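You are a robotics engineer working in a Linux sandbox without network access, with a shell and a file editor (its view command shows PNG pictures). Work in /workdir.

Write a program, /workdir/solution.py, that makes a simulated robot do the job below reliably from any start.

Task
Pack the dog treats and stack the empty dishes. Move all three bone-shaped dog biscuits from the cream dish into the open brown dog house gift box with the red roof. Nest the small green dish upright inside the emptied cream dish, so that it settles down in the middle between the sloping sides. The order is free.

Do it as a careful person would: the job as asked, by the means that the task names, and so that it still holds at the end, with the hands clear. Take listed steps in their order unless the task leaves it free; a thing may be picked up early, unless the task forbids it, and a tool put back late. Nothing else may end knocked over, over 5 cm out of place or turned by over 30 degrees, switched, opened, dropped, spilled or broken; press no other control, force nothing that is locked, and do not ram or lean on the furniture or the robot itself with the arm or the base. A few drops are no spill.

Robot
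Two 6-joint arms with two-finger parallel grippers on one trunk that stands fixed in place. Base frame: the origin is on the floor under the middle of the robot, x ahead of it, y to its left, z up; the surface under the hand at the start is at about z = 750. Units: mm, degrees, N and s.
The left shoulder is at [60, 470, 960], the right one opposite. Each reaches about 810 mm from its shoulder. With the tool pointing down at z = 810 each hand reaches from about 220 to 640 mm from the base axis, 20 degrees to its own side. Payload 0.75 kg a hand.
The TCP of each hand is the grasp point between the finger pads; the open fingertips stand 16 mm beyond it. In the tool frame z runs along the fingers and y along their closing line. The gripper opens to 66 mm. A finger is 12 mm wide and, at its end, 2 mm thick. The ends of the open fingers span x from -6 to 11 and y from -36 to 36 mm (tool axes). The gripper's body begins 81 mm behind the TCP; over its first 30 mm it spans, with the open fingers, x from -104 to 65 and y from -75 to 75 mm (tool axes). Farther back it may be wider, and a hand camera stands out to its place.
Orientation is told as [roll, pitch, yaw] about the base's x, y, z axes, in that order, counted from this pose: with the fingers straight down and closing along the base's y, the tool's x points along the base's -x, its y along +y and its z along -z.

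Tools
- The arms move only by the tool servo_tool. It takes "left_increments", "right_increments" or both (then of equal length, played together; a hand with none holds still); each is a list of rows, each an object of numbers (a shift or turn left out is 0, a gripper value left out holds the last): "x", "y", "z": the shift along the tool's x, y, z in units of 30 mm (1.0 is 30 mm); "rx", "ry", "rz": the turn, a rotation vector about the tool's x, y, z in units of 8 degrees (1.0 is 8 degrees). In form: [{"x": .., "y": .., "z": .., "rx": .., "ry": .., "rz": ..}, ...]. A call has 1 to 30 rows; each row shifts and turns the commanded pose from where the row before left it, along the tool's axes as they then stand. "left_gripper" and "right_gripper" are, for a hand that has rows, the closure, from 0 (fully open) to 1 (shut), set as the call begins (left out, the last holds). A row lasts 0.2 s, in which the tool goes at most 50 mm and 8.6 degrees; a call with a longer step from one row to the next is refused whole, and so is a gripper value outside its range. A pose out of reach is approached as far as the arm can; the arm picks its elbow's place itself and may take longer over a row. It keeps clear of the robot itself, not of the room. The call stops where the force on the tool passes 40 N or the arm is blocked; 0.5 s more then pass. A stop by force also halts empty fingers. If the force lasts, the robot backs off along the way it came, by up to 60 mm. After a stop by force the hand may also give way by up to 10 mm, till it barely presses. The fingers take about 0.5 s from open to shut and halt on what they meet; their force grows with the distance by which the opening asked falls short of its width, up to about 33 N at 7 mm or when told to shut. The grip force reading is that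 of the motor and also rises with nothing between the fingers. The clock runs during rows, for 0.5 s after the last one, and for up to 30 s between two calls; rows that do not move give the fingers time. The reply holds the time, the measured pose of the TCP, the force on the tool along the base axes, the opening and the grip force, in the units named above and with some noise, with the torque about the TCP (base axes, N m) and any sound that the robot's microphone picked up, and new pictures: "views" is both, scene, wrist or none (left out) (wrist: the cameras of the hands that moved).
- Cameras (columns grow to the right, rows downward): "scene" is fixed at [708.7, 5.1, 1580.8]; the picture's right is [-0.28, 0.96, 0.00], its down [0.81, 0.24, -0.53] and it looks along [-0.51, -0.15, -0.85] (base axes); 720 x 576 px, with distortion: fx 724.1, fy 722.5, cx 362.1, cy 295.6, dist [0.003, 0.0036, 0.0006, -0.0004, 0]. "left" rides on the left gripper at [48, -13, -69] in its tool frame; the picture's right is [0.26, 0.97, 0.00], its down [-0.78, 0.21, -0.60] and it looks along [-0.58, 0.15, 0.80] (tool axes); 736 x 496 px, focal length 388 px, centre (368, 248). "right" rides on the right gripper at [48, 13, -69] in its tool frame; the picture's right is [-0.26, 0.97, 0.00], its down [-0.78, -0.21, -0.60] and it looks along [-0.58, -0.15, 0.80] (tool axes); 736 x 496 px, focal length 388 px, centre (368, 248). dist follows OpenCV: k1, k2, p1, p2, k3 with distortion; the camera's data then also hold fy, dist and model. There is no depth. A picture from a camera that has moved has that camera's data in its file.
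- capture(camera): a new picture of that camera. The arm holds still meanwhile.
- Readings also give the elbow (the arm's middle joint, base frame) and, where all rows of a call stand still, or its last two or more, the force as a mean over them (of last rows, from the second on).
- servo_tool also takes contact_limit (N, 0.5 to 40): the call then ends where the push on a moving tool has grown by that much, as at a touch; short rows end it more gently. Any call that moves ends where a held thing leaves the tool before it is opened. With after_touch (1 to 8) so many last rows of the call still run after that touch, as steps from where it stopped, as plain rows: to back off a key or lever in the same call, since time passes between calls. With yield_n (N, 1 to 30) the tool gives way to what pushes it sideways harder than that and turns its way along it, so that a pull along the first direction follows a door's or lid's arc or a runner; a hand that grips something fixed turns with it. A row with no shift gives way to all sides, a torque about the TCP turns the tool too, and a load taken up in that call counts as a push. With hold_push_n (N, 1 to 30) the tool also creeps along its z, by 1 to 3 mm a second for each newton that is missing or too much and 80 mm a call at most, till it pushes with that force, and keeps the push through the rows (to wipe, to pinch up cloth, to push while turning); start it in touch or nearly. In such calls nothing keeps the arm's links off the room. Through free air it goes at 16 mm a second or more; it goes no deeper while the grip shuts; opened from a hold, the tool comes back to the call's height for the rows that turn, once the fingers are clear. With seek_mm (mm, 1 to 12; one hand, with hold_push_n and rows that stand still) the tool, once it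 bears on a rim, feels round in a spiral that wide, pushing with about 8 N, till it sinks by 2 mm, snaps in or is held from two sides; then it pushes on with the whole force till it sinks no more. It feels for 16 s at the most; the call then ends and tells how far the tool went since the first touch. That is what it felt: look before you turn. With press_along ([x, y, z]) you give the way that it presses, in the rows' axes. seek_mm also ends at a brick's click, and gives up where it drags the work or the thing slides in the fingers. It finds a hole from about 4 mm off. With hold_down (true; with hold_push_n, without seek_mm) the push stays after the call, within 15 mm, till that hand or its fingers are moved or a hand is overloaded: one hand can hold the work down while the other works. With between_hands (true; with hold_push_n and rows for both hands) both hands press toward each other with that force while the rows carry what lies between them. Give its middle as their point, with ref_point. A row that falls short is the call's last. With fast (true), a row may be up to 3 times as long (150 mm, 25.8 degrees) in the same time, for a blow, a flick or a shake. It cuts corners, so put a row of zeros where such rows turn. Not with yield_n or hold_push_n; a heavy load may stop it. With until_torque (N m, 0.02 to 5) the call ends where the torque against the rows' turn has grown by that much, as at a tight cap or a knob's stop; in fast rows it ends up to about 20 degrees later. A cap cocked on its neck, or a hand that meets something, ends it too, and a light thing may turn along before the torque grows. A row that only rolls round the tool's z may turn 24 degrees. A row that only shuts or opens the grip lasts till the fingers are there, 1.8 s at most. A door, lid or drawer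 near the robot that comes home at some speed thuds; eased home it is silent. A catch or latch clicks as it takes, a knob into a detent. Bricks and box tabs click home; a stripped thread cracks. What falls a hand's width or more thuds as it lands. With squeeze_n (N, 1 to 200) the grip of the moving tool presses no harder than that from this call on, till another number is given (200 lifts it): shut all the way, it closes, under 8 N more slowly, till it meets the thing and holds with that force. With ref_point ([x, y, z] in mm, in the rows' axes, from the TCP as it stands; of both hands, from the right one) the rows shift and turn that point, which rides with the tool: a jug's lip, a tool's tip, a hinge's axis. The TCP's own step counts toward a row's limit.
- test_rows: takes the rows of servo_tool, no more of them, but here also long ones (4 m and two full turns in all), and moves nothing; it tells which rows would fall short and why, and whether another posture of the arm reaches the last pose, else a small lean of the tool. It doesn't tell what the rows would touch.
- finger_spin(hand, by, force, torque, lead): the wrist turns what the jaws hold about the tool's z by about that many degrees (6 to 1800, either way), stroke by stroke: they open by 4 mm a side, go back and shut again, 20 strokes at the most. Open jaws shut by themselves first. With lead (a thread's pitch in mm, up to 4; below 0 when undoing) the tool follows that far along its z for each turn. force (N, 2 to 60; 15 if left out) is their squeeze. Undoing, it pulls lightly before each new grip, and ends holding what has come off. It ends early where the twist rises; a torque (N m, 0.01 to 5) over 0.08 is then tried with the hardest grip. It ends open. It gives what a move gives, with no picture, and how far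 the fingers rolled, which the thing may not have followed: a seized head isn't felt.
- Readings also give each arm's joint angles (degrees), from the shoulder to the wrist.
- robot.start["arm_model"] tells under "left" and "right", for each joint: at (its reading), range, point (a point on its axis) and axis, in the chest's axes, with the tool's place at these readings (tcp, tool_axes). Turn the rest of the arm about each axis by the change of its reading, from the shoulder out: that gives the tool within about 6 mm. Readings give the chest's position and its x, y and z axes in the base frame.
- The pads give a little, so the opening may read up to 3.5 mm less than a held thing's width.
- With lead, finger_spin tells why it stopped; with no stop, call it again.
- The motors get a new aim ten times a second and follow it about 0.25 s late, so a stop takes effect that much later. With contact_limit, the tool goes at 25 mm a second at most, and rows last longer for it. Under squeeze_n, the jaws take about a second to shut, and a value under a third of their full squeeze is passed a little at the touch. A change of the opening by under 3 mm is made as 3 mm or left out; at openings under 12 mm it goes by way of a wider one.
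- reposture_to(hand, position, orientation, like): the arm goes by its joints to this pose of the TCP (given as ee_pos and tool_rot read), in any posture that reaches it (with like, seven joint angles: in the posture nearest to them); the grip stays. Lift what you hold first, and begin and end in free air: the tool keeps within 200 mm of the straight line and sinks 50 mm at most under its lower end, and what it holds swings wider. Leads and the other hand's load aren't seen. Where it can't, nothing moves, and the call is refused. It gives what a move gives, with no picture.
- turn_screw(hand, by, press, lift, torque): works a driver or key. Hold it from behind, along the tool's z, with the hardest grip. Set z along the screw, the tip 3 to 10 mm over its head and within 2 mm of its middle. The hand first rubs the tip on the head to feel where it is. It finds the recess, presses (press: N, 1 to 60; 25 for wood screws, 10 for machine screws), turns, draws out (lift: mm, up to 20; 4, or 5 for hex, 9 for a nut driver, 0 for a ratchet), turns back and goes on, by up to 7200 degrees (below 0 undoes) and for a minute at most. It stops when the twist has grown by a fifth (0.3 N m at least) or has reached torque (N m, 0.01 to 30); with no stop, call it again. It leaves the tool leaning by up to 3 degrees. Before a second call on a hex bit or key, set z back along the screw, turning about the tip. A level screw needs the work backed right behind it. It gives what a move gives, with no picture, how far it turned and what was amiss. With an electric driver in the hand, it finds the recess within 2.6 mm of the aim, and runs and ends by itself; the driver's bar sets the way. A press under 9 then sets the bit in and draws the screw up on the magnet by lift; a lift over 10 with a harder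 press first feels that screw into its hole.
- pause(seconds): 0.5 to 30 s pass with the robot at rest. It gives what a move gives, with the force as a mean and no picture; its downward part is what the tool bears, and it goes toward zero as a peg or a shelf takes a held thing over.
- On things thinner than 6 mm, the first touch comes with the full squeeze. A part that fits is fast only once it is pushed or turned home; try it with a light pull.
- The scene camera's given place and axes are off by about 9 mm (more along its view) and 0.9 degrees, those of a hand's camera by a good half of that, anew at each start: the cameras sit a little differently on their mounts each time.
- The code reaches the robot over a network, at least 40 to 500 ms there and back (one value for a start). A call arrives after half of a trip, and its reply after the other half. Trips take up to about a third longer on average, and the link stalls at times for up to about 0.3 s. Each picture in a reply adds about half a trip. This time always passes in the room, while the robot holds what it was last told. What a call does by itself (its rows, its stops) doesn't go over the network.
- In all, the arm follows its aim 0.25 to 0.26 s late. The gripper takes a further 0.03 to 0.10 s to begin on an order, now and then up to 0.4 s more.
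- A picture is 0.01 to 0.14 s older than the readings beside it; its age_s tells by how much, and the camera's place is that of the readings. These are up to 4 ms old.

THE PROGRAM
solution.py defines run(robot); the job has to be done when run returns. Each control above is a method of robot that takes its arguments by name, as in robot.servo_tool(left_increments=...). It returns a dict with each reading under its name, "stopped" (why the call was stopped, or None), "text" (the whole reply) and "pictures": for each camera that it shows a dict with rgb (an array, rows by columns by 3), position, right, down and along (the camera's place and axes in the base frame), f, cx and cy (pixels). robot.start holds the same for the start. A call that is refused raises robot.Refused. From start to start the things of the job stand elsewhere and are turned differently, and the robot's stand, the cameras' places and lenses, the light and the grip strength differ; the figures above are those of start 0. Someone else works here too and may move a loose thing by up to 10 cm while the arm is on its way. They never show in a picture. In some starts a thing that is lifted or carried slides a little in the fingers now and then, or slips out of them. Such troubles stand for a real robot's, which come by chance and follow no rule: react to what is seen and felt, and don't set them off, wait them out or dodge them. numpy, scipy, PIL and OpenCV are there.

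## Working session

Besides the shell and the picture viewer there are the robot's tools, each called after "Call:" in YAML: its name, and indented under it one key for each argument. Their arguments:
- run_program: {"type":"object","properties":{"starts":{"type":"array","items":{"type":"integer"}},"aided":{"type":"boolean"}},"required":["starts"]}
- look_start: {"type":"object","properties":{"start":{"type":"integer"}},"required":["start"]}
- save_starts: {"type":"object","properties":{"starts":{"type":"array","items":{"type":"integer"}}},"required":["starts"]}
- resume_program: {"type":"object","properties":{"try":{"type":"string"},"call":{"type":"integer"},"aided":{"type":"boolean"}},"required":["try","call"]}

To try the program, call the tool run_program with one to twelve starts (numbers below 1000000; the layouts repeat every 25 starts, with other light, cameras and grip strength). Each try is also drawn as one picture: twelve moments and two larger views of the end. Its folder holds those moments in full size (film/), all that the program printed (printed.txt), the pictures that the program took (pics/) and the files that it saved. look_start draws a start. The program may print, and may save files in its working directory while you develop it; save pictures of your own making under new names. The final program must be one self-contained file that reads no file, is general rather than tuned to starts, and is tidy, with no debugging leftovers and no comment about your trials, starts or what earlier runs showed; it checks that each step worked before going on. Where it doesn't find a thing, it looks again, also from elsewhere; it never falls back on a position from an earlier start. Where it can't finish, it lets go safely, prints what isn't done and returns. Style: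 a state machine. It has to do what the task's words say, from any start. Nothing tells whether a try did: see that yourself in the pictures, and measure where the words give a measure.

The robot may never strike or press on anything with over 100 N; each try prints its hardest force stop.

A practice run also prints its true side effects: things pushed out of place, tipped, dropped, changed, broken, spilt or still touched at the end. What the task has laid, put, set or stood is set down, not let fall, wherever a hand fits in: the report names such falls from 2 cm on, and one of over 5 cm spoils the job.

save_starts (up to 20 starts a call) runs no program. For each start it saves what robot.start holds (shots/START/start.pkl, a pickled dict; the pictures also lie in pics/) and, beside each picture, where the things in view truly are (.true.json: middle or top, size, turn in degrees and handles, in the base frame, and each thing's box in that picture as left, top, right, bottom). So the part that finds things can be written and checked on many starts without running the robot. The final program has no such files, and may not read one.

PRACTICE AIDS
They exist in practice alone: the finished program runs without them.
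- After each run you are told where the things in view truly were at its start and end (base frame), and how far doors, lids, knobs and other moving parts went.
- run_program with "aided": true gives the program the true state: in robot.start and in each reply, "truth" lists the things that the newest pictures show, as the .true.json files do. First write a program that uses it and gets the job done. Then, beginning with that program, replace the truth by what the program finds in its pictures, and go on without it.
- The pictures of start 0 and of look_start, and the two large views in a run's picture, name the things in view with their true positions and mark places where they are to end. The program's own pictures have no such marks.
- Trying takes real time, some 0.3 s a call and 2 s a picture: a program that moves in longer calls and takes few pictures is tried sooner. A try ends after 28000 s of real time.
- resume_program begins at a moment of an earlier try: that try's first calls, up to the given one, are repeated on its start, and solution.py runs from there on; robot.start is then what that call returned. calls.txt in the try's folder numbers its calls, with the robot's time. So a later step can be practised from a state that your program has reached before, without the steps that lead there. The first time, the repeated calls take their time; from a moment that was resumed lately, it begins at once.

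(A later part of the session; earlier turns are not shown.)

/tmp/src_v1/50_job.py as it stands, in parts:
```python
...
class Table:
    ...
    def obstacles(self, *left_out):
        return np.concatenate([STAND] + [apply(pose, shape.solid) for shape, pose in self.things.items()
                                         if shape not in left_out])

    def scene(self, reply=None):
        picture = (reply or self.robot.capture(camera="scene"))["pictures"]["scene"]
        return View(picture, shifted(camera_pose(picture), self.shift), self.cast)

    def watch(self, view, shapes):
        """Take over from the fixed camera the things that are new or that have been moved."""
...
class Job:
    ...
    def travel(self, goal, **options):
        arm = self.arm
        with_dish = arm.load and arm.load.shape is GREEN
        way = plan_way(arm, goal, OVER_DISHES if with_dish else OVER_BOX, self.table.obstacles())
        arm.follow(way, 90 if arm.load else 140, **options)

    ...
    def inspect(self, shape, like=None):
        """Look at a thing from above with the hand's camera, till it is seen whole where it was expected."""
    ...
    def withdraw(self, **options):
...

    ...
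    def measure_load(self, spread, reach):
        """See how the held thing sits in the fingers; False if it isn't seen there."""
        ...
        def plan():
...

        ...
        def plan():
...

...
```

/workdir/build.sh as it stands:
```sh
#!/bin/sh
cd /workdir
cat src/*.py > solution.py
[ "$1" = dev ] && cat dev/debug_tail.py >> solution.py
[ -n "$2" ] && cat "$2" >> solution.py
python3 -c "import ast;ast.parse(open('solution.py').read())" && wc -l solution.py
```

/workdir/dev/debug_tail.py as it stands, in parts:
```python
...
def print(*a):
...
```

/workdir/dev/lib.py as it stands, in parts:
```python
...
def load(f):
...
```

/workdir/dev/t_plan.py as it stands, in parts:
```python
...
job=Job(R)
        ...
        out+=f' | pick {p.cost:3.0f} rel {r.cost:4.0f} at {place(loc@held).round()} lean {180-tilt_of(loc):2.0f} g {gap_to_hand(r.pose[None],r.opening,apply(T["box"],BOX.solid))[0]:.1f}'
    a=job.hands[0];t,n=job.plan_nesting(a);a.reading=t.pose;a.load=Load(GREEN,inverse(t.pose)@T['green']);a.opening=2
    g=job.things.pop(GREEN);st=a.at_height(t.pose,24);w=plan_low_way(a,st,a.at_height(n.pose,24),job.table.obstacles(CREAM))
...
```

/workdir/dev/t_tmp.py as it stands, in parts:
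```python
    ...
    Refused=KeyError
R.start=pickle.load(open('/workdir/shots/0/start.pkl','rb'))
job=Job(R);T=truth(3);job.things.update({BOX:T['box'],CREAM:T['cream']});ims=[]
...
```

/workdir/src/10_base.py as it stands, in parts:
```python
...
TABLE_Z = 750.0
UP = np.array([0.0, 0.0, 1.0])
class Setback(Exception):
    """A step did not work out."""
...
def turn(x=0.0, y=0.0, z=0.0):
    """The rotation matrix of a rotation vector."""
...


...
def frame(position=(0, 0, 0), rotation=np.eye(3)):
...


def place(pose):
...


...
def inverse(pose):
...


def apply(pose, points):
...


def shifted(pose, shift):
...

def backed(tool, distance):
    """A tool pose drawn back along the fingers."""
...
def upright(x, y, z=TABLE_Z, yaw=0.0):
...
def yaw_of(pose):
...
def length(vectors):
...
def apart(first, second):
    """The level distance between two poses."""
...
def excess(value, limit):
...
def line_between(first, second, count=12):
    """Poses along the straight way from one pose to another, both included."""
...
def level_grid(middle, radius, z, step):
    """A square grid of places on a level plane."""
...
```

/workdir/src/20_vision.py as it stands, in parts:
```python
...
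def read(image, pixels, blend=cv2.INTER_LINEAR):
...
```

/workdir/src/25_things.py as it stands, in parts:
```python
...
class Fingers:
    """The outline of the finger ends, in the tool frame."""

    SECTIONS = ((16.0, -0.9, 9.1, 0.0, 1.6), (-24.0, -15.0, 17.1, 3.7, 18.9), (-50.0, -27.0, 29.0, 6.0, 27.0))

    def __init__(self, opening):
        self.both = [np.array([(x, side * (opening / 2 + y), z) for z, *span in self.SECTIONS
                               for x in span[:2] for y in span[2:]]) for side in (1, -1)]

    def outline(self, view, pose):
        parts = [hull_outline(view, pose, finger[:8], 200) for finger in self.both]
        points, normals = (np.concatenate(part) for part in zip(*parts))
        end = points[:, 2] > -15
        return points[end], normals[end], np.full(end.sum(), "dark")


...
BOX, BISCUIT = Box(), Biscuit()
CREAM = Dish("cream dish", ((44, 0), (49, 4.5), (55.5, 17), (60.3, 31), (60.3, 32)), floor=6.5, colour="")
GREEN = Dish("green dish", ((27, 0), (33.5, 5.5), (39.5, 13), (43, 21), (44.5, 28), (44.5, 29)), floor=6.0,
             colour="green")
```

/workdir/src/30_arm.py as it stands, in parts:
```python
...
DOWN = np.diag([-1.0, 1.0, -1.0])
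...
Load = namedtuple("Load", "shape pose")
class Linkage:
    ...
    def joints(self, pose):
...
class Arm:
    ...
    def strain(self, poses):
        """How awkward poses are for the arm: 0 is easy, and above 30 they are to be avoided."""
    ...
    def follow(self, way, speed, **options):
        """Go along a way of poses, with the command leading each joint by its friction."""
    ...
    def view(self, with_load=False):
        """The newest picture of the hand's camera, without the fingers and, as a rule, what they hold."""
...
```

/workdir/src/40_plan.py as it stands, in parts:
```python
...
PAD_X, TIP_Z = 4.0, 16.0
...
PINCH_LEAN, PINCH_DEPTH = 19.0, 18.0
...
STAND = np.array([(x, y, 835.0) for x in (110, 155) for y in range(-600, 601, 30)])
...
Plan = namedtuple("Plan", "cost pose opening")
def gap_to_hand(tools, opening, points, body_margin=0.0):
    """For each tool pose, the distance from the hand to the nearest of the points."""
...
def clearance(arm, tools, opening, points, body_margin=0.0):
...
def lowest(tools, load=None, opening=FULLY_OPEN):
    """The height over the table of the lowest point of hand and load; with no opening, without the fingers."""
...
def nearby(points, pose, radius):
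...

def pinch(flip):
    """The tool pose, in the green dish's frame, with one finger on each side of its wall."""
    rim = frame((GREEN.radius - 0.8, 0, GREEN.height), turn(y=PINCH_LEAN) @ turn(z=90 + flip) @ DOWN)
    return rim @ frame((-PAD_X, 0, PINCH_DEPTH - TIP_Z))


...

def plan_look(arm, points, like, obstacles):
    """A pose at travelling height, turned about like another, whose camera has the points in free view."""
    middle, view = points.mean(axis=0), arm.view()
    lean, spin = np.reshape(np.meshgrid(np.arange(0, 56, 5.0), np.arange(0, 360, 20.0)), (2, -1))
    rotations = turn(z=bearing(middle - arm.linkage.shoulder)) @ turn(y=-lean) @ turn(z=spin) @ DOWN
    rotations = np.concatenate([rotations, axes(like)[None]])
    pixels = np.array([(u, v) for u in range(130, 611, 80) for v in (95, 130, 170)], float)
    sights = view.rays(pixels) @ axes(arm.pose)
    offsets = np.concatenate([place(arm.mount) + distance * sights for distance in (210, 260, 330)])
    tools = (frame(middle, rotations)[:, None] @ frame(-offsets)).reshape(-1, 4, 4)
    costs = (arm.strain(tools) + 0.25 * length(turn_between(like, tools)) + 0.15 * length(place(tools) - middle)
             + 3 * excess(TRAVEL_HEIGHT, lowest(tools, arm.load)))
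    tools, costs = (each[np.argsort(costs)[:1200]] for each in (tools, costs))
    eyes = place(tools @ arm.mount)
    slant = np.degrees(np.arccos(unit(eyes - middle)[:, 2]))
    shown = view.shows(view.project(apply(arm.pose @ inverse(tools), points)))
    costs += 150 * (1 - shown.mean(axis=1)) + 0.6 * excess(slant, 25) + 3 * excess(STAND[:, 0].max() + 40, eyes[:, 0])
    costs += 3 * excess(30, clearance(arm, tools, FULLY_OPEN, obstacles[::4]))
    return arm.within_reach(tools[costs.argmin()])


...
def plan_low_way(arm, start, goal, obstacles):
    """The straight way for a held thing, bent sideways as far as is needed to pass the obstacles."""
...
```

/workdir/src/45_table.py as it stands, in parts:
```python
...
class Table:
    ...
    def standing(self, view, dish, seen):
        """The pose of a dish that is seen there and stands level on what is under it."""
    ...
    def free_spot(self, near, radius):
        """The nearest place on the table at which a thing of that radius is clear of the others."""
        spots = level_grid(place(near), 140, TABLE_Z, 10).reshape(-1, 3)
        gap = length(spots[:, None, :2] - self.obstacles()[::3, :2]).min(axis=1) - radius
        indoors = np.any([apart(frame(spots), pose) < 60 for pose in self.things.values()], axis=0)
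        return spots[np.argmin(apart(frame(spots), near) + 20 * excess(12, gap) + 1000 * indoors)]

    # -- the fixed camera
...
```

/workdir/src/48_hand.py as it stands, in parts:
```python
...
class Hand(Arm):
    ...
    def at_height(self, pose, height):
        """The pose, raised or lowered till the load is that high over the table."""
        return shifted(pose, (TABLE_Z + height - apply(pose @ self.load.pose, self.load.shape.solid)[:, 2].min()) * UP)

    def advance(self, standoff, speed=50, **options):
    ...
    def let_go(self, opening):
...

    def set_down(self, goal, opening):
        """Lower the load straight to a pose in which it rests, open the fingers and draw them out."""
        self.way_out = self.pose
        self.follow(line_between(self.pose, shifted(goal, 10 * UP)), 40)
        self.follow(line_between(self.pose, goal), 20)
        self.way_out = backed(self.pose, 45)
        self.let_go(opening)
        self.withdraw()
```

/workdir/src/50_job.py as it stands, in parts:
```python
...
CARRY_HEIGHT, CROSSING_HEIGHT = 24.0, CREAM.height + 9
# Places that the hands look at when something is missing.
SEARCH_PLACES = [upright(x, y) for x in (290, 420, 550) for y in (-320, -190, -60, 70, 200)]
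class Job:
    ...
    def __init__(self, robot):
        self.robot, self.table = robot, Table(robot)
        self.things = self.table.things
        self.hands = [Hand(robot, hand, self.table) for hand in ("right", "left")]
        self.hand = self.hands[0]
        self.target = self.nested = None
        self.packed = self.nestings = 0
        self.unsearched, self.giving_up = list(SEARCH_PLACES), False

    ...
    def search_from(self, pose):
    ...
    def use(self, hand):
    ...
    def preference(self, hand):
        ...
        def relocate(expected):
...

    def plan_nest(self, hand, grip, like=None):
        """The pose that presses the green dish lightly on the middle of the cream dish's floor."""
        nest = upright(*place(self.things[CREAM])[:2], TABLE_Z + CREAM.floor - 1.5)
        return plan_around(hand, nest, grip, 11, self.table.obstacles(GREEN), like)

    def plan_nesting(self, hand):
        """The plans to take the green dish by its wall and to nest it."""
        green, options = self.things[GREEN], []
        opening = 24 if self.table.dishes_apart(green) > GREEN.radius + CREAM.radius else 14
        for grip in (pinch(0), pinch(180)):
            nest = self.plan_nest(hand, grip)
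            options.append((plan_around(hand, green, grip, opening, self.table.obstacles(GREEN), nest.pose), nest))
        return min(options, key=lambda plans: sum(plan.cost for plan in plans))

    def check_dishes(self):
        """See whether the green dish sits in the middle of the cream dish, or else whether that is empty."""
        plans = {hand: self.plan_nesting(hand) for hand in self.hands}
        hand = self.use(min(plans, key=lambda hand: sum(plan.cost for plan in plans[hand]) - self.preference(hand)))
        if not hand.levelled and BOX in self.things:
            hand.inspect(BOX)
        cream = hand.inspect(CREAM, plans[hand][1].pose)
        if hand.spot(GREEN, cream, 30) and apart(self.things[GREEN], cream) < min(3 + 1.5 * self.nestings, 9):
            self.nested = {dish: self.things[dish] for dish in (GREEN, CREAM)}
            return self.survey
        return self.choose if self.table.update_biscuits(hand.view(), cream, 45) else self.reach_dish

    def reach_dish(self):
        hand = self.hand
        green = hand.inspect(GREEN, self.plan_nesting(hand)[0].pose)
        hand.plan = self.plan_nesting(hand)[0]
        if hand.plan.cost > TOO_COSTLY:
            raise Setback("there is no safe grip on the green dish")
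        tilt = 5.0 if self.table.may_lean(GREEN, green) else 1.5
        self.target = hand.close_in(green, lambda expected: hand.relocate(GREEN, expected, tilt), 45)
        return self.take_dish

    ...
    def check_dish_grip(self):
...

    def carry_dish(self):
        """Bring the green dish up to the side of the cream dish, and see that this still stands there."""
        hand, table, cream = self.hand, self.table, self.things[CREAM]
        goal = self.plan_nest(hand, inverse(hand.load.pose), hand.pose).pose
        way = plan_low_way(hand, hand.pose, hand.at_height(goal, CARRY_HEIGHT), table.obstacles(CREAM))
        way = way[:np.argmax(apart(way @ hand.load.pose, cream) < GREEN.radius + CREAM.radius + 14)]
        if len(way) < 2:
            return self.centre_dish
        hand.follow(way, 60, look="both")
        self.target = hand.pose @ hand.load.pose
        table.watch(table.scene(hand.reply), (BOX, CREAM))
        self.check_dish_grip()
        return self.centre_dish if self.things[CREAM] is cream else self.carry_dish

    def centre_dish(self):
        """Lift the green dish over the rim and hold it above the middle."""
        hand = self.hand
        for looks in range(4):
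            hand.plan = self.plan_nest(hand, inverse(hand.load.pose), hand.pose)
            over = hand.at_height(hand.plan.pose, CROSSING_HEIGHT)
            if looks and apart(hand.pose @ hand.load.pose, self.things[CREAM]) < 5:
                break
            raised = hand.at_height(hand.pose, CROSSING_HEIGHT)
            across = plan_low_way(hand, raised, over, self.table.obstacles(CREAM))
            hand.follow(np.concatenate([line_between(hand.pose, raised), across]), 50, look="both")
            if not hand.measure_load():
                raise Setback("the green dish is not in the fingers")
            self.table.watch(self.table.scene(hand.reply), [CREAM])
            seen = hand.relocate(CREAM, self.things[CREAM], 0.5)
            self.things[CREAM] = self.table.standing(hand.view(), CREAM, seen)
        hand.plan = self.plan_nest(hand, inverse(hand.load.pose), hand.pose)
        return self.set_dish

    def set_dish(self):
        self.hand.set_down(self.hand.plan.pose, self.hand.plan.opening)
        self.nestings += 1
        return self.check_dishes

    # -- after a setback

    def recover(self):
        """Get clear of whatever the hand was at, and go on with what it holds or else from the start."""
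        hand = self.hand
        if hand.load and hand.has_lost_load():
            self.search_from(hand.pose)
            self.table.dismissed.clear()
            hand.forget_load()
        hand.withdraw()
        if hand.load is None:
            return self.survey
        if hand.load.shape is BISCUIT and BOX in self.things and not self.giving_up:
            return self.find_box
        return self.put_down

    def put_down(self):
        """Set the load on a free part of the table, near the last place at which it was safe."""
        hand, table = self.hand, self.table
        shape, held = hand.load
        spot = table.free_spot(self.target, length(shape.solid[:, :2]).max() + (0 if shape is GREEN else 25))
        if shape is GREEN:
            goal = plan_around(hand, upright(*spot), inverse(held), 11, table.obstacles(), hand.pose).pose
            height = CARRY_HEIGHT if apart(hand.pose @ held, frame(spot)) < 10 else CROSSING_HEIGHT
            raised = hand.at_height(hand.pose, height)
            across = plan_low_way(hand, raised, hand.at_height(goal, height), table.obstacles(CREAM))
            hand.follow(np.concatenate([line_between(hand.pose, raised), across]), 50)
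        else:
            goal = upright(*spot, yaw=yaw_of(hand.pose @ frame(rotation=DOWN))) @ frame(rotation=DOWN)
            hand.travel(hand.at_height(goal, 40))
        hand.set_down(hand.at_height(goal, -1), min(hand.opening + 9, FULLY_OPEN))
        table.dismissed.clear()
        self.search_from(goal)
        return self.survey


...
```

View /tmp/a.png

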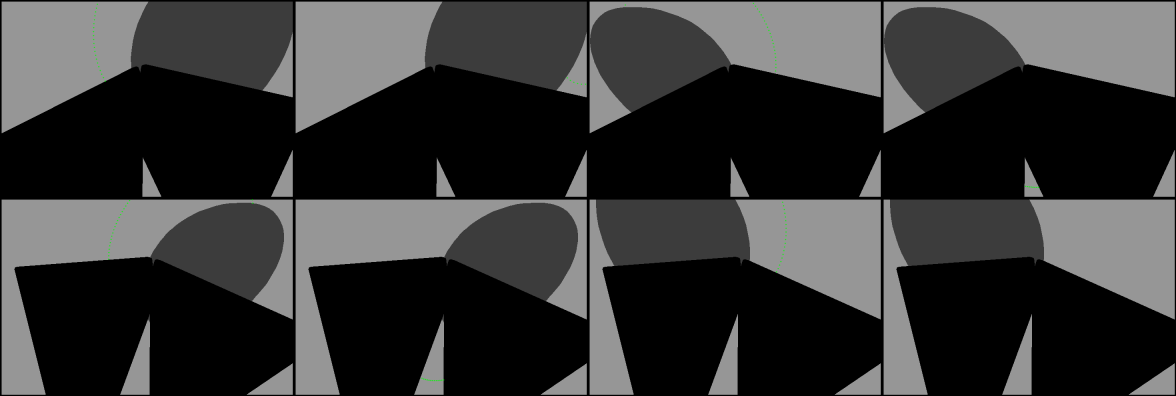

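```bash
cd /workdir; python3 - <<'EOF'
def sub(f,a,b):
    s=open(f).read(); assert a in s,(f,a); open(f,'w').write(s.replace(a,b,1))
def between(f,a,b,new):
    s=open(f).read(); i=s.index(a); j=s.index(b,i); open(f,'w').write(s[:i]+new+s[j:])
sub('src/25_things.py','''    SECTIONS = ((16.0, -0.9, 9.1, 0.0, 1.6), (-24.0, -15.0, 17.1, 3.7, 18.9), (-50.0, -27.0, 29.0, 6.0, 27.0))
''','''    # z, x from, x to, y from, y to (y counted from the pad).
    SECTIONS = ((16, -0.9, 9.1, 0, 1.6), (-24, -15, 17.1, 3.7, 18.9), (-50, -27, 29, 6, 27), (-60, -27, 29, 6, 27))
''')
between('src/40_plan.py','def pinch(','def plan_look','''def plan_pinch(arm, dish, nest, opening, obstacles):
    """A grip on the green dish's wall, from the side that is easiest there, at the nest and in between."""
    rim = frame((GREEN.radius - 0.8, 0, GREEN.height), turn(y=PINCH_LEAN) @ turn(z=-90 * arm.side) @ DOWN)
    grips = frame(rotation=turn(z=np.arange(0, 360, 6.0))) @ rim @ frame((-PAD_X, 0, PINCH_DEPTH - TIP_Z))
    dish = dish @ frame(rotation=turn(z=-yaw_of(dish)))

    def costs_at(pose, opening):
        tools, near = pose @ grips, nearby(obstacles, pose, 260)
        gap = np.min([gap_to_hand(backed(tools, back), opening, near, 30) for back in (0, 25, 50)], axis=0)
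        return (arm.strain(tools) + arm.strain(backed(tools, 60)) + 1.5 * excess(5, gap) + 6 * excess(-15, gap)
                + 0.1 * abs(arm.linkage.joints(tools)[:, 3]) + 5 * excess(3, lowest(tools, opening=opening)))

    way = shifted(line_between(dish, nest, 6)[1:-1], CREAM.height * UP)
    costs = costs_at(dish, opening) + costs_at(nest, 4) + 0.5 * np.max([costs_at(pose, 4) for pose in way], axis=0)
    return Plan(costs.min(), dish @ grips[costs.argmin()], opening)


''')
between('src/50_job.py','    def plan_nest(','    def check_dishes','''    def plan_nesting(self, hand):
        green = self.things[GREEN]
        nest = upright(*place(self.things[CREAM])[:2], TABLE_Z + CREAM.floor)
        opening = 24 if apart(green, nest) > GREEN.radius + CREAM.radius else 14
        return plan_pinch(hand, green, nest, opening, self.table.obstacles(GREEN))

''')
between('src/50_job.py','    def check_dishes','        if hand.spot(GREEN','''    def check_dishes(self):
        """See whether the green dish sits in the middle of the cream dish, or else whether that is empty."""
        plans = {hand: self.plan_nesting(hand) for hand in self.hands}
        hand = self.use(min(plans, key=lambda hand: plans[hand].cost - self.preference(hand)))
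        if not hand.levelled and BOX in self.things:
            hand.inspect(BOX)
        cream = hand.inspect(CREAM, plans[hand].pose)
''')
sub('src/50_job.py','self.plan_nesting(hand)[0].pose','self.plan_nesting(hand).pose')
sub('src/50_job.py','self.plan_nesting(hand)[0]','self.plan_nesting(hand)')
between('src/50_job.py','    def carry_dish','    # -- after a setback','''    def carry_dish(self):
        """Bring the green dish up to the side of the cream dish, and see that this still stands there."""
        hand, table, cream = self.hand, self.table, self.things[CREAM]
        way = plan_low_way(hand, hand.pose, hand.level_over(cream, CARRY_HEIGHT), table.obstacles(CREAM))
        way = way[:np.argmax(apart(way @ hand.load.pose, cream) < GREEN.radius + CREAM.radius + 14)]
        if len(way) < 2:
            return self.centre_dish
        hand.follow(way, 60, look="both")
        self.target = hand.pose @ hand.load.pose
        table.watch(table.scene(hand.reply), (BOX, CREAM))
        self.check_dish_grip()
        return self.centre_dish if self.things[CREAM] is cream else self.carry_dish

    def centre_dish(self):
        """Lift the green dish over the rim and hold it above the middle."""
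        hand, table = self.hand, self.table
        for _ in range(3):
            hand.carry_to(self.things[CREAM], CROSSING_HEIGHT, look="both")
            if not hand.measure_load():
                raise Setback("the green dish is not in the fingers")
            table.watch(table.scene(hand.reply), [CREAM])
            self.things[CREAM] = table.standing(hand.view(), CREAM, hand.relocate(CREAM, self.things[CREAM], 0.5))
            if apart(hand.pose @ hand.load.pose, self.things[CREAM]) < 5:
                break
        return self.set_dish

    def set_dish(self):
        self.hand.set_down(self.hand.level_over(self.things[CREAM], CREAM.floor - PRESS))
        self.nestings += 1
        return self.check_dishes

''')
between('src/50_job.py','        shape, held = hand.load\n        spot','        table.dismissed.clear()\n        self.search_from(goal)','''        if hand.load.shape is GREEN:
            spot = table.free_spot(self.target, GREEN.radius)
            if apart(hand.pose @ hand.load.pose, spot) > 10:
                hand.carry_to(spot, CROSSING_HEIGHT)
            goal = hand.level_over(spot, -PRESS)
        else:
            spot = table.free_spot(self.target, BISCUIT.LENGTH)
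            goal = hand.at_height(spot @ frame(rotation=DOWN), -PRESS)
            hand.travel(shifted(goal, 40 * UP))
        hand.set_down(goal)
''')
sub('src/50_job.py','self.search_from(goal)','self.search_from(spot)')
sub('src/50_job.py','''# Places that''','''# A thing is set down by aiming this far below what it is to stand on.
PRESS = 1.5
# Places that''')
sub('src/45_table.py','''        spots = level_grid(place(near), 140, TABLE_Z, 10).reshape(-1, 3)
        gap = length(spots[:, None, :2] - self.obstacles()[::3, :2]).min(axis=1) - radius
        indoors = np.any([apart(frame(spots), pose) < 60 for pose in self.things.values()], axis=0)
        return spots[np.argmin(apart(frame(spots), near) + 20 * excess(12, gap) + 1000 * indoors)]
''','''        spots = frame(level_grid(place(near), 140, TABLE_Z, 10).reshape(-1, 3))
        others = np.array([*self.things.values(), *frame(STAND)])
        gap = apart(spots[:, None], others).min(axis=1) - radius - CREAM.radius
        return spots[np.argmin(apart(spots, near) + 20 * excess(10, gap))]
''')
sub('src/48_hand.py','''        return shifted(pose, (TABLE_Z + height - apply(pose @ self.load.pose, self.load.shape.solid)[:, 2].min()) * UP)
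''','''        bottom = apply(pose @ self.load.pose, self.load.shape.solid)[:, 2].min()
        return shifted(pose, (TABLE_Z + height - bottom) * UP)

    def level_over(self, spot, height):
        """The pose that holds the dish level, turned as it is now, at a height over a spot."""
        dish = upright(*place(spot)[:2], TABLE_Z + height, yaw_of(self.pose @ self.load.pose))
        return dish @ inverse(self.load.pose)

    def carry_to(self, spot, height, **options):
        """Bring the dish to a height, and then level over a spot."""
        start = self.at_height(self.pose, height)
        across = plan_low_way(self, start, self.level_over(spot, height), self.table.obstacles(CREAM))
        self.follow(np.concatenate([line_between(self.pose, start), across]), 50, **options)
''')
sub('src/48_hand.py','def set_down(self, goal, opening):','def set_down(self, goal):')
sub('src/48_hand.py','self.let_go(opening)\n        self.withdraw()','self.let_go(self.opening + 8)\n        self.withdraw()')
EOF
python3 - <<'EOF'
s=open('/workdir/dev/t_plan.py').read()
i=s.index("    a=job.hands[0];t,n")
s=s[:i]+'''    a=job.hands[0];t=job.plan_nesting(a);tl=job.plan_nesting(job.hands[1]);a.reading=t.pose;a.load=Load(GREEN,inverse(t.pose)@T['green']);a.opening=2
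    g=job.things.pop(GREEN);st=a.at_height(t.pose,24);n=a.level_over(T['cream'],24);w=plan_low_way(a,st,n,job.table.obstacles(CREAM))
    out+=f' | dish {t.cost:.0f} L {tl.cost:.0f} side {place(a.load.pose)[1]:.0f} q {a.linkage.joints(t.pose)[3:].round()} {a.linkage.joints(n)[3:].round()} clear {clearance(a,w,2,job.table.obstacles(CREAM)).min():.0f} strain {a.strain(w).max():.0f}'
    print(out,f'{time.time()-t0:.1f}s',flush=True)
'''
open('/workdir/dev/t_plan.py','w').write(s)
EOF
python3 -m dev.t_plan | sed 's/|.*| dish/dish/'; ./build.sh dev
```

```text
 0 dish 121 L 1048 side -32 q [ 34.  36. 148.] [  23.   43. -160.] clear 61 strain 119 0.7s
 1 dish 26 L 1327 side -32 q [-26.  22. -37.] [-22.  46. -21.] clear 34 strain 5 0.9s
 2 dish 15 L 1328 side -32 q [-32.  38.  32.] [-18.  77.  30.] clear 52 strain 1 0.7s
 3 dish 19 L 985 side -32 q [-35.  31.   5.] [-20.  69.  -0.] clear 78 strain 3 0.7s
 4 dish 21 L 516 side -32 q [-36.  28.   0.] [-20.  69.  -6.] clear 53 strain 3 0.7s
 5 dish 18 L 1012 side -32 q [-35.  34.  20.] [-19.  76.  15.] clear 47 strain 2 0.7s
 6 dish 11 L 680 side -32 q [ 17.  53. 124.] [ 17.  77. 147.] clear 97 strain 0 0.6s
 7 dish 60 L 16 side -32 q [ 22.  54. 142.] [ 19.  76. 162.] clear 22 strain 11 0.8s
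 8 dish 22 L 1067 side -32 q [ 16.  55. 122.] [ 18.  81. 157.] clear 28 strain 3 0.7s
 9 dish 89 L 334 side -32 q [ 20.  51. 132.] [ 19.  81. 165.] clear 87 strain 33 0.6s
10 dish 18 L 21 side -32 q [-32.  35.   5.] [-20.  69.  -6.] clear 42 strain 2 0.7s
11 dish 270 L 330 side -32 q [ 61.  15. 168.] [  12.   37. -121.] clear 18 strain 92 0.7s
12 dish 20 L 141 side -32 q [-19.  57.  43.] [-15.  81.  44.] clear 30 strain 0 0.8s
13 dish 19 L 1034 side -32 q [-35.  31.   3.] [-20.  69.  -0.] clear 82 strain 3 0.7s
14 dish 12 L 651 side -32 q [-25.  48.  30.] [-18.  77.  30.] clear 59 strain 0 0.8s
15 dish 14 L 19 side -32 q [-26.  41.  -7.] [-20.  69.  -6.] clear 53 strain 0 0.6s
16 dish 19 L 75 side -32 q [-34.  33.   5.] [-22.  59.  -4.] clear 42 strain 2 0.7s
17 dish 15 L 816 side -32 q [-31.  37.   7.] [-20.  71.  11.] clear 46 strain 1 0.7s
18 dish 14 L 39 side -32 q [-27.  39.  -8.] [-20.  69.  -6.] clear 28 strain 1 0.8s
19 dish 55 L 14 side -32 q [  36.   18. -157.] [  13.   35. -124.] clear 28 strain 6 0.8s
20 dish 18 L 941 side -32 q [-34.  35.  20.] [-19.  76.  15.] clear 47 strain 2 0.8s
21 dish 46 L 20 side -32 q [  32.   23. -157.] [  15.   39. -130.] clear 29 strain 5 0.8s
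22 dish 26 L 22 side -32 q [-34.  31.   1.] [-20.  64. -11.] clear 38 strain 3 0.7s
23 dish 17 L 926 side -32 q [-34.  34.  11.] [-20.  71.  11.] clear 46 strain 2 0.7s
24 dish 13 L 1331 side -32 q [ 16.  56. 124.] [ 21.  63. 157.] clear 31 strain 0 0.7s
1631 solution.py
```

```bash
cd /workdir; python3 - <<'EOF'
def sub(f,a,b):
    s=open(f).read(); assert a in s,(f,a); open(f,'w').write(s.replace(a,b,1))
sub('src/40_plan.py','''    rim = frame((GREEN.radius - 0.8, 0, GREEN.height), turn(y=PINCH_LEAN) @ turn(z=-90 * arm.side) @ DOWN)
    grips = frame(rotation=turn(z=np.arange(0, 360, 6.0))) @ rim @ frame((-PAD_X, 0, PINCH_DEPTH - TIP_Z))
''','''    side, spin = np.reshape(np.meshgrid(np.arange(0, 360, 8.0), (-90, 90)), (2, -1))
    rims = frame((GREEN.radius - 0.8, 0, GREEN.height), turn(y=PINCH_LEAN) @ turn(z=spin) @ DOWN)
    grips = frame(rotation=turn(z=side)) @ rims @ frame((-PAD_X, 0, PINCH_DEPTH - TIP_Z))
    less_in_view = spin * arm.side > 0
''')
sub('src/40_plan.py','''    return Plan(costs.min(), dish @ grips''','''    costs += 15 * less_in_view
    return Plan(costs.min(), dish @ grips''')
import pickle
st=pickle.load(open('shots/0/start.pkl','rb'))
print([ (j['range']) for j in (st['arm_model']['right']['joints'] if 'joints' in st['arm_model']['right'] else st['arm_model']['right'])])
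EOF
python3 -m dev.t_plan | sed 's/|.*| dish/dish/'; ./build.sh dev
```

```text
 0 dish 41 L 1027 side 32 q [ 40.  29. -24.] [19. 36. 39.] clear 43 strain 4 0.8s
 1 dish 25 L 1327 side -32 q [-27.  22. -34.] [-22.  47. -19.] clear 34 strain 5 1.0s
 2 dish 15 L 1331 side -32 q [-33.  36.  30.] [-18.  74.  27.] clear 49 strain 1 0.8s
 3 dish 19 L 985 side -32 q [-34.  32.   6.] [-20.  71.   1.] clear 78 strain 2 0.8s
 4 dish 22 L 516 side -32 q [-37.  27.  -1.] [-20.  67.  -8.] clear 54 strain 4 0.8s
 5 dish 18 L 1012 side -32 q [-36.  33.  19.] [-20.  74.  13.] clear 47 strain 2 0.8s
 6 dish 11 L 637 side -32 q [ 16.  54. 123.] [ 17.  79. 146.] clear 97 strain 0 0.7s
 7 dish 32 L 16 side 32 q [ 34.  34. -10.] [22. 50. 18.] clear 41 strain 2 0.9s
 8 dish 22 L 1070 side -32 q [ 16.  55. 122.] [ 18.  81. 157.] clear 28 strain 3 0.8s
 9 dish 27 L 270 side 32 q [ 26.  46. -39.] [20. 70. -3.] clear 87 strain 0 0.6s
10 dish 18 L 21 side -32 q [-32.  34.   3.] [-20.  67.  -8.] clear 42 strain 2 0.9s
11 dish 155 L 242 side 32 q [ 59.  16. -11.] [12. 38. 58.] clear 19 strain 6 0.8s
12 dish 20 L 126 side -32 q [-19.  57.  43.] [-15.  81.  44.] clear 30 strain 0 0.9s
13 dish 20 L 1034 side -32 q [-34.  32.   5.] [-20.  71.   1.] clear 82 strain 2 0.8s
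14 dish 12 L 650 side -32 q [-26.  46.  28.] [-18.  74.  27.] clear 55 strain 0 0.8s
15 dish 14 L 19 side -32 q [-26.  40.  -9.] [-20.  67.  -8.] clear 54 strain 0 0.8s
16 dish 19 L 80 side -32 q [-34.  32.   4.] [-22.  58.  -6.] clear 44 strain 2 0.8s
17 dish 15 L 817 side -32 q [-30.  39.  11.] [-20.  74.  13.] clear 48 strain 1 0.8s
18 dish 14 L 39 side -32 q [-27.  38. -10.] [-20.  67.  -8.] clear 28 strain 1 0.9s
19 dish 60 L 14 side -32 q [  35.   17. -154.] [  12.   34. -120.] clear 26 strain 6 0.9s
20 dish 17 L 940 side -32 q [-35.  34.  18.] [-20.  74.  13.] clear 47 strain 2 0.9s
21 dish 27 L 20 side 32 q [ 25.  51. -22.] [20. 70. -3.] clear 52 strain 0 0.9s
22 dish 28 L 23 side 32 q [ 27.  45. -21.] [20. 66.  9.] clear 86 strain 0 0.8s
23 dish 17 L 926 side -32 q [-33.  36.  14.] [-20.  74.  13.] clear 47 strain 1 0.8s
24 dish 11 L 1304 side -32 q [ 17.  55. 125.] [ 21.  62. 159.] clear 35 strain 0 0.8s
1634 solution.pyTraceback (most recent call last):
  File "<stdin>", line 14, in <module>
TypeError: string indices must be integers, not 'str'
```

```bash
cd /workdir; python3 - <<'EOF'
def sub(f,a,b):
    s=open(f).read(); assert a in s,(f,a); open(f,'w').write(s.replace(a,b,1))
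def between(f,a,b,new):
    s=open(f).read(); i=s.index(a); j=s.index(b,i); open(f,'w').write(s[:i]+new+s[j:])
between('src/40_plan.py','def plan_pinch(','def plan_look','''def plan_pinch(arm, dish, nest, opening, obstacles):
    """The easiest grip on the green dish's wall, and the pose in which that grip holds it in the nest."""
    step = 8.0
    side, spin = np.meshgrid(np.arange(0, 360, step), (-90, 90))
    rims = frame((GREEN.radius - 0.8, 0, GREEN.height), turn(y=PINCH_LEAN) @ turn(z=spin.ravel()) @ DOWN)
    grips = frame(rotation=turn(z=side.ravel())) @ rims @ frame((-PAD_X, 0, PINCH_DEPTH - TIP_Z))
    less_in_view = spin * arm.side > 0
    dish = dish @ frame(rotation=turn(z=-yaw_of(dish)))

    def costs_at(pose, opening=4):
        tools, near = pose @ grips, nearby(obstacles, pose, 260)
        gap = np.min([gap_to_hand(backed(tools, back), opening, near, 30) for back in (0, 25, 50)], axis=0)
        costs = (arm.strain(tools) + arm.strain(backed(tools, 60)) + 1.5 * excess(5, gap) + 6 * excess(-15, gap)
                 + 0.1 * abs(arm.linkage.joints(tools)[:, 3]) + 5 * excess(3, lowest(tools, opening=opening)))
        return costs.reshape(side.shape)

    way = shifted(line_between(dish, nest, 6)[1:-1], CREAM.height * UP)
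    stations = [costs_at(dish, opening), *map(costs_at, way), costs_at(nest)]

    def totals(steps):
        """The cost of each grip if the dish is turned by so many steps on the way."""
        first, *between, last = (np.roll(costs, -round(steps * k / 5), axis=1) for k, costs in enumerate(stations))
        return (first + last + 0.5 * np.max(between, axis=0) + 0.6 * abs(steps) + 15 * less_in_view).ravel()

    steps = min(range(-12, 13), key=lambda steps: totals(steps).min())
    grip = grips[totals(steps).argmin()]
    return Plan(totals(steps).min(), dish @ grip, opening), nest @ frame(rotation=turn(z=step * steps)) @ grip


''')
f='src/48_hand.py'
sub(f,'''    def level_over(self, spot, height):
        """The pose that holds the dish level, turned as it is now, at a height over a spot."""
        dish = upright(*place(spot)[:2], TABLE_Z + height, yaw_of(self.pose @ self.load.pose))
        return dish @ inverse(self.load.pose)

    def carry_to(self, spot, height, **options):
        """Bring the dish to a height, and then level over a spot."""
        start = self.at_height(self.pose, height)
        across = plan_low_way(self, start, self.level_over(spot, height), self.table.obstacles(CREAM))
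''','''    def level_over(self, spot, height, like):
        """The pose, turned about like another, that holds the dish level at a height over a spot."""
        dish = upright(*place(spot)[:2], TABLE_Z + height, yaw_of(like @ self.load.pose))
        return dish @ inverse(self.load.pose)

    def carry_to(self, spot, height, like, **options):
        """Bring the dish to a height, and then level over a spot."""
        start = self.at_height(self.pose, height)
        across = plan_low_way(self, start, self.level_over(spot, height, like), self.table.obstacles(CREAM))
''')
f='src/50_job.py'
sub(f,'plans[hand].cost - self.preference','plans[hand][0].cost - self.preference')
sub(f,'hand.inspect(CREAM, plans[hand].pose)','hand.inspect(CREAM, plans[hand][1])')
sub(f,'self.plan_nesting(hand).pose','self.plan_nesting(hand)[0].pose')
sub(f,'hand.plan = self.plan_nesting(hand)\n','hand.plan, self.nest_pose = self.plan_nesting(hand)\n')
sub(f,'self.target = self.nested = None','self.target = self.nest_pose = self.nested = None')
sub(f,'''        way = plan_low_way(hand, hand.pose, hand.level_over(cream, CARRY_HEIGHT), table.obstacles(CREAM))
''','''        goal = hand.level_over(cream, CARRY_HEIGHT, self.nest_pose)
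        way = plan_low_way(hand, hand.pose, goal, table.obstacles(CREAM))
''')
sub(f,'CROSSING_HEIGHT, look="both")','CROSSING_HEIGHT, self.nest_pose, look="both")')
sub(f,'CREAM.floor - PRESS))','CREAM.floor - PRESS, self.nest_pose))')
sub(f,'hand.carry_to(spot, CROSSING_HEIGHT)','hand.carry_to(spot, CROSSING_HEIGHT, hand.plan.pose)')
sub(f,'hand.level_over(spot, -PRESS)','hand.level_over(spot, -PRESS, hand.pose)')
sub('dev/t_plan.py','t=job.plan_nesting(a);tl=job.plan_nesting(job.hands[1])','t,np_=job.plan_nesting(a);tl=job.plan_nesting(job.hands[1])[0]')
sub('dev/t_plan.py',"T['cream'],24)","T['cream'],24,np_)")
import pickle
st=pickle.load(open('shots/0/start.pkl','rb'))
print(str(st['arm_model']['right'])[:900])
EOF
python3 -m dev.t_plan | sed 's/|.*| dish/dish/'; ./build.sh dev
```

```text
{'at': [32.26, 1.7, 0.0, 87.74, 0.04, 90.99, 32.03], 'range': [[-175.0, 175.0], [-104.0, 70.0], [0.0, 0.0], [2.0, 178.0], [-175.0, 175.0], [-105.0, 126.0], [-175.0, 175.0]], 'point': [[60.0, -470.0, -48.0], [60.0, -470.0, 0.0], [60.0, -470.0, 0.0], [117.9, -433.5, 298.1], [287.0, -326.7, 300.0], [371.6, -273.4, 301.0], [370.8, -273.7, 196.2]], 'axis': [[0.0, 0.0, 1.0], [-0.5337, 0.8457, 0.0], [0.0, 0.0, 0.0], [-0.5337, 0.8457, 0.0], [0.8456, 0.5337, 0.0096], [-0.5337, 0.8457, 0.0008], [-0.0069, -0.0035, -1.0]], 'slides': [False, False, False, False, False, False, False], 'tcp': [370.3, -274.1, 101.2], 'tool_axes': [[-1.0, -0.0032, 0.0062], [-0.0032, 1.0, -0.0034], [-0.0061, -0.0035, -1.0]]}
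 0 dish 36 L 1026 side 32 q [ 24.  47. -44.] [19. 36. 39.] clear 43 strain 2 0.8s
 1 dish 25 L 1327 side -32 q [-27.  22. -34.] [-22.  47. -19.] clear 34 strain 5 1.0s
 2 dish 14 L 1331 side -32 q [-24.  47.  42.] [-18.  74.  27.] clear 55 strain 0 0.8s
 3 dish 15 L 984 side -32 q [-28.  45.  23.] [-20.  65.  -5.] clear 78 strain 0 0.8s
 4 dish 16 L 515 side -32 q [-26.  47.  27.] [-20.  67.  -8.] clear 52 strain 0 0.8s
 5 dish 16 L 1012 side -32 q [-27.  44.  33.] [-20.  74.  13.] clear 47 strain 0 0.8s
 6 dish 11 L 629 side -32 q [ 16.  54. 123.] [ 17.  79. 146.] clear 97 strain 0 0.7s
 7 dish 15 L 16 side -32 q [-16.  63.  50.] [-20.  74.  13.] clear 38 strain 0 0.9s
 8 dish 16 L 1068 side -32 q [-25.  45.  41.] [-20.  74.  13.] clear 43 strain 0 0.8s
 9 dish 27 L 265 side 32 q [ 26.  46. -39.] [20. 70. -3.] clear 87 strain 0 0.6s
10 dish 15 L 19 side -32 q [-22.  55.  31.] [-20.  67.  -8.] clear 39 strain 0 0.9s
11 dish 39 L 238 side 32 q [ 25.  45. -42.] [ 2. 35. 84.] clear 39 strain 3 0.8s
12 dish 16 L 107 side -32 q [-19.  57.  43.] [-13.  85.  50.] clear 40 strain 0 0.9s
13 dish 15 L 1033 side -32 q [-28.  44.  22.] [-20.  65.  -5.] clear 82 strain 0 0.8s
14 dish 12 L 649 side -32 q [-26.  46.  28.] [-18.  74.  27.] clear 55 strain 0 0.9s
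15 dish 13 L 16 side -32 q [-26.  45.  -2.] [-20.  67.  -8.] clear 54 strain 0 0.8s
16 dish 14 L 77 side -32 q [-23.  52.  31.] [-20.  74.  13.] clear 43 strain 0 0.9s
17 dish 15 L 817 side -32 q [-26.  48.  22.] [-20.  74.  13.] clear 47 strain 0 0.9s
18 dish 14 L 26 side -32 q [-26.  43.  -2.] [-20.  67.  -8.] clear 28 strain 0 0.9s
19 dish 15 L 14 side -32 q [-16.  65.  50.] [-20.  74.  13.] clear 40 strain 0 0.9s
20 dish 15 L 939 side -32 q [-26.  46.  33.] [-20.  74.  13.] clear 47 strain 0 0.8s
21 dish 27 L 20 side 32 q [ 25.  51. -22.] [20. 70. -3.] clear 52 strain 0 0.9s
22 dish 16 L 20 side -32 q [-21.  57.  37.] [-20.  67.  -8.] clear 37 strain 0 0.8s
23 dish 15 L 925 side -32 q [-28.  44.  25.] [-20.  74.  13.] clear 48 strain 0 0.8s
24 dish 11 L 1293 side -32 q [ 1. 66. 92.] [ 15.  79. 136.] clear 29 strain 0 0.8s
1644 solution.py
```

Call:
run_program:
  starts: [0,3]
  aided: true

```text
start 0: the program ran to its end; ended at 428 s after 171 calls; force stops 0; side effects: bead dish is still touched; picture: runs/010_start0/film.png
truly, at the start (base frame, mm): dog biscuit middle [278.0, 4.0, 761.0], turned -87.0 degrees; dog house gift box middle [491.0, -55.0, 794.0], turned 12.0 degrees; dog biscuit middle [300.0, 0.0, 761.0], turned -94.0 degrees; dog biscuit middle [322.0, -4.0, 761.0], turned -88.0 degrees; bead dish middle [321.0, -293.0, 765.0], turned -139.0 degrees; treat dish middle [300.0, 0.0, 766.0], turned -90.0 degrees; gift box roof middle [487.0, -34.0, 850.0], turned to 200.0 degrees (shut 0.0, open 200.0); small acrylic block middle [536.0, -320.0, 762.0], turned -85.0 degrees; stamping platform lid middle [495.0, 240.0, 764.0], turned to -0.3 degrees (shut 0.0, open 180.0); stamping platform middle [499.0, 240.0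, 759.0], turned -90.0 degrees; woof word stamp middle [515.0, 235.0, 760.0], turned 90.0 degrees; white card scrap middle [533.0, -190.0, 750.0], its own corners [[491.0, -135.0, 750.0], [491.0, -243.0, 750.0], [575.0, -244.0, 750.0], [575.0, -136.0, 750.0]], 100% lying open; dog stamp middle [622.0, -302.0, 769.0], turned -90.0 degrees; large acrylic block middle [623.0, -303.0, 758.0], turned 90.0 degrees; black ink pad middle [629.0, -404.0, 760.0], turned -109.0 degrees; black ink pad lid middle [629.0, -404.0, 755.0], turned -109.0 degrees
truly, at the end (base frame, mm): dog biscuit middle [496.0, -70.0, 764.0], turned -164.0 degrees; dog house gift box middle [491.0, -55.0, 794.0], turned 12.0 degrees; dog biscuit middle [497.0, -71.0, 755.0], turned -162.0 degrees; dog biscuit middle [497.0, -68.0, 773.0], turned -166.0 degrees; bead dish middle [309.0, -106.0, 775.0], turned -147.0 degrees; treat dish middle [302.0, 14.0, 766.0], turned -90.0 degrees; gift box roof middle [487.0, -34.0, 850.0], turned to 200.0 degrees (shut 0.0, open 200.0); white card scrap middle [533.0, -190.0, 750.0], its own corners [[491.0, -135.0, 750.0], [491.0, -243.0, 750.0], [575.0, -244.0, 750.0], [575.0, -136.0, 750.0]], 100% lying open; small acrylic block middle [536.0, -320.0, 762.0], turned -85.0 degrees; cream card middle [440.0, 430.0, 750.0], its own corners [[400.0, 480.0, 750.0], [407.0, 375.0, 750.0], [481.0, 380.0, 750.0], [473.0, 485.0, 750.0]], 100% lying open; kraft card middle [450.0, 560.0, 750.0], its own corners [[418.0, 615.0, 750.0], [409.0, 511.0, 750.0], [482.0, 504.0, 750.0], [492.0, 609.0, 750.0]], 100% lying open; dog stamp middle [622.0, -302.0, 769.0], turned -90.0 degrees; large acrylic block middle [623.0, -303.0, 758.0], turned 90.0 degrees; stamping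 platform lid middle [495.0, 240.0, 764.0], turned to -0.3 degrees (shut 0.0, open 180.0); stamping platform middle [499.0, 240.0, 759.0], turned -90.0 degrees; woof word stamp middle [515.0, 235.0, 760.0], turned 90.0 degrees
truly, parts that move: gift box roof turns from 0 (shut) to 200 (open) degrees: 200 at the start, 200 to 200 on the way, 200 at the end; stamping platform lid turns from 0 (shut) to 180 (open) degrees: -0.3 at the start, -0.3 to -0.3 on the way, -0.3 at the end
[53] Setback: the cream dish is no longer where it was
[71] Setback: the cream dish is no longer where it was
[88] Setback: the cream dish is no longer where it was
[106] Setback: the cream dish is no longer where it was
[123] Setback: the cream dish is no longer where it was
[126] Setback: the right arm stopped: out of reach
[129] Setback: the right arm stopped: out of reach
[132] Setback: the right arm stopped: out of reach
[135] Setback: the right arm stopped: out of reach
[138] Setback: the right arm stopped: out of reach
[141] Setback: the right arm stopped: out of reach
[144] Setback: the right arm stopped: out of reach
[147] Setback: the right arm stopped: out of reach
[150] Setback: the right arm stopped: out of reach
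[153] Setback: the right arm stopped: out of reach
[156] Setback: the right arm stopped: out of reach
[159] Setback: the right arm stopped: out of reach
[161] Setback: the right arm stopped: out of reach
[164] Setback: the right arm stopped: out of reach
[166] Setback: the right arm stopped: out of reach
[169] Setback: the right arm stopped: out of reach
[171] Setback: the right arm stopped: out of reach
[171] Not done: the green dish is not nested in the cream dish.
calls 171 real s 545 cpu s 25

start 3: the program ran to its end; ended at 215 s after 79 calls; force stops 0; side effects: none; picture: runs/010_start3/film.png
truly, at the start (base frame, mm): dog biscuit middle [378.0, 4.0, 761.0], turned -87.0 degrees; dog house gift box middle [568.0, 10.0, 794.0], turned -15.0 degrees; dog biscuit middle [400.0, 0.0, 761.0], turned -94.0 degrees; dog biscuit middle [422.0, -4.0, 761.0], turned -88.0 degrees; bead dish middle [395.0, -257.0, 765.0], turned 100.0 degrees; treat dish middle [400.0, 0.0, 766.0], turned -90.0 degrees; gift box roof middle [573.0, 31.0, 850.0], turned to 200.0 degrees (shut 0.0, open 200.0); stamping platform lid middle [595.0, 240.0, 764.0], turned to -0.3 degrees (shut 0.0, open 180.0); stamping platform middle [599.0, 240.0, 759.0], turned -90.0 degrees; woof word stamp middle [615.0, 235.0, 760.0], turned 90.0 degrees
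truly, at the end (base frame, mm): dog biscuit middle [568.0, -8.0, 755.0], turned 164.0 degrees; dog house gift box middle [566.0, 9.0, 794.0], turned -14.0 degrees; dog biscuit middle [568.0, -8.0, 764.0], turned 161.0 degrees; dog biscuit middle [562.0, -11.0, 773.0], turned 165.0 degrees; bead dish middle [398.0, 6.0, 772.0], turned 107.0 degrees; treat dish middle [399.0, 6.0, 766.0], turned -88.0 degrees; cream card middle [540.0, 430.0, 750.0], its own corners [[499.0, 480.0, 750.0], [507.0, 375.0, 750.0], [581.0, 380.0, 750.0], [573.0, 485.0, 750.0]], 100% lying open; kraft card middle [550.0, 560.0, 750.0], its own corners [[518.0, 616.0, 750.0], [509.0, 511.0, 750.0], [582.0, 504.0, 750.0], [591.0, 609.0, 750.0]], 100% lying open; stamp scrubbing pad middle [570.0, -610.0, 757.0], turned -90.0 degrees; small acrylic block middle [636.0, -320.0, 762.0], turned -85.0 degrees
truly, parts that move: gift box roof turns from 0 (shut) to 200 (open) degrees: 200 at the start, 200 to 200 on the way, 200 at the end; stamping platform lid turns from 0 (shut) to 180 (open) degrees: -0.3 at the start, -0.3 to -0.3 on the way, -0.3 at the end
[55] Setback: the cream dish is no longer where it was
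[79] Done: the biscuits are in the box and the green dish is nested in the cream dish.
calls 79 real s 267 cpu s 18
```

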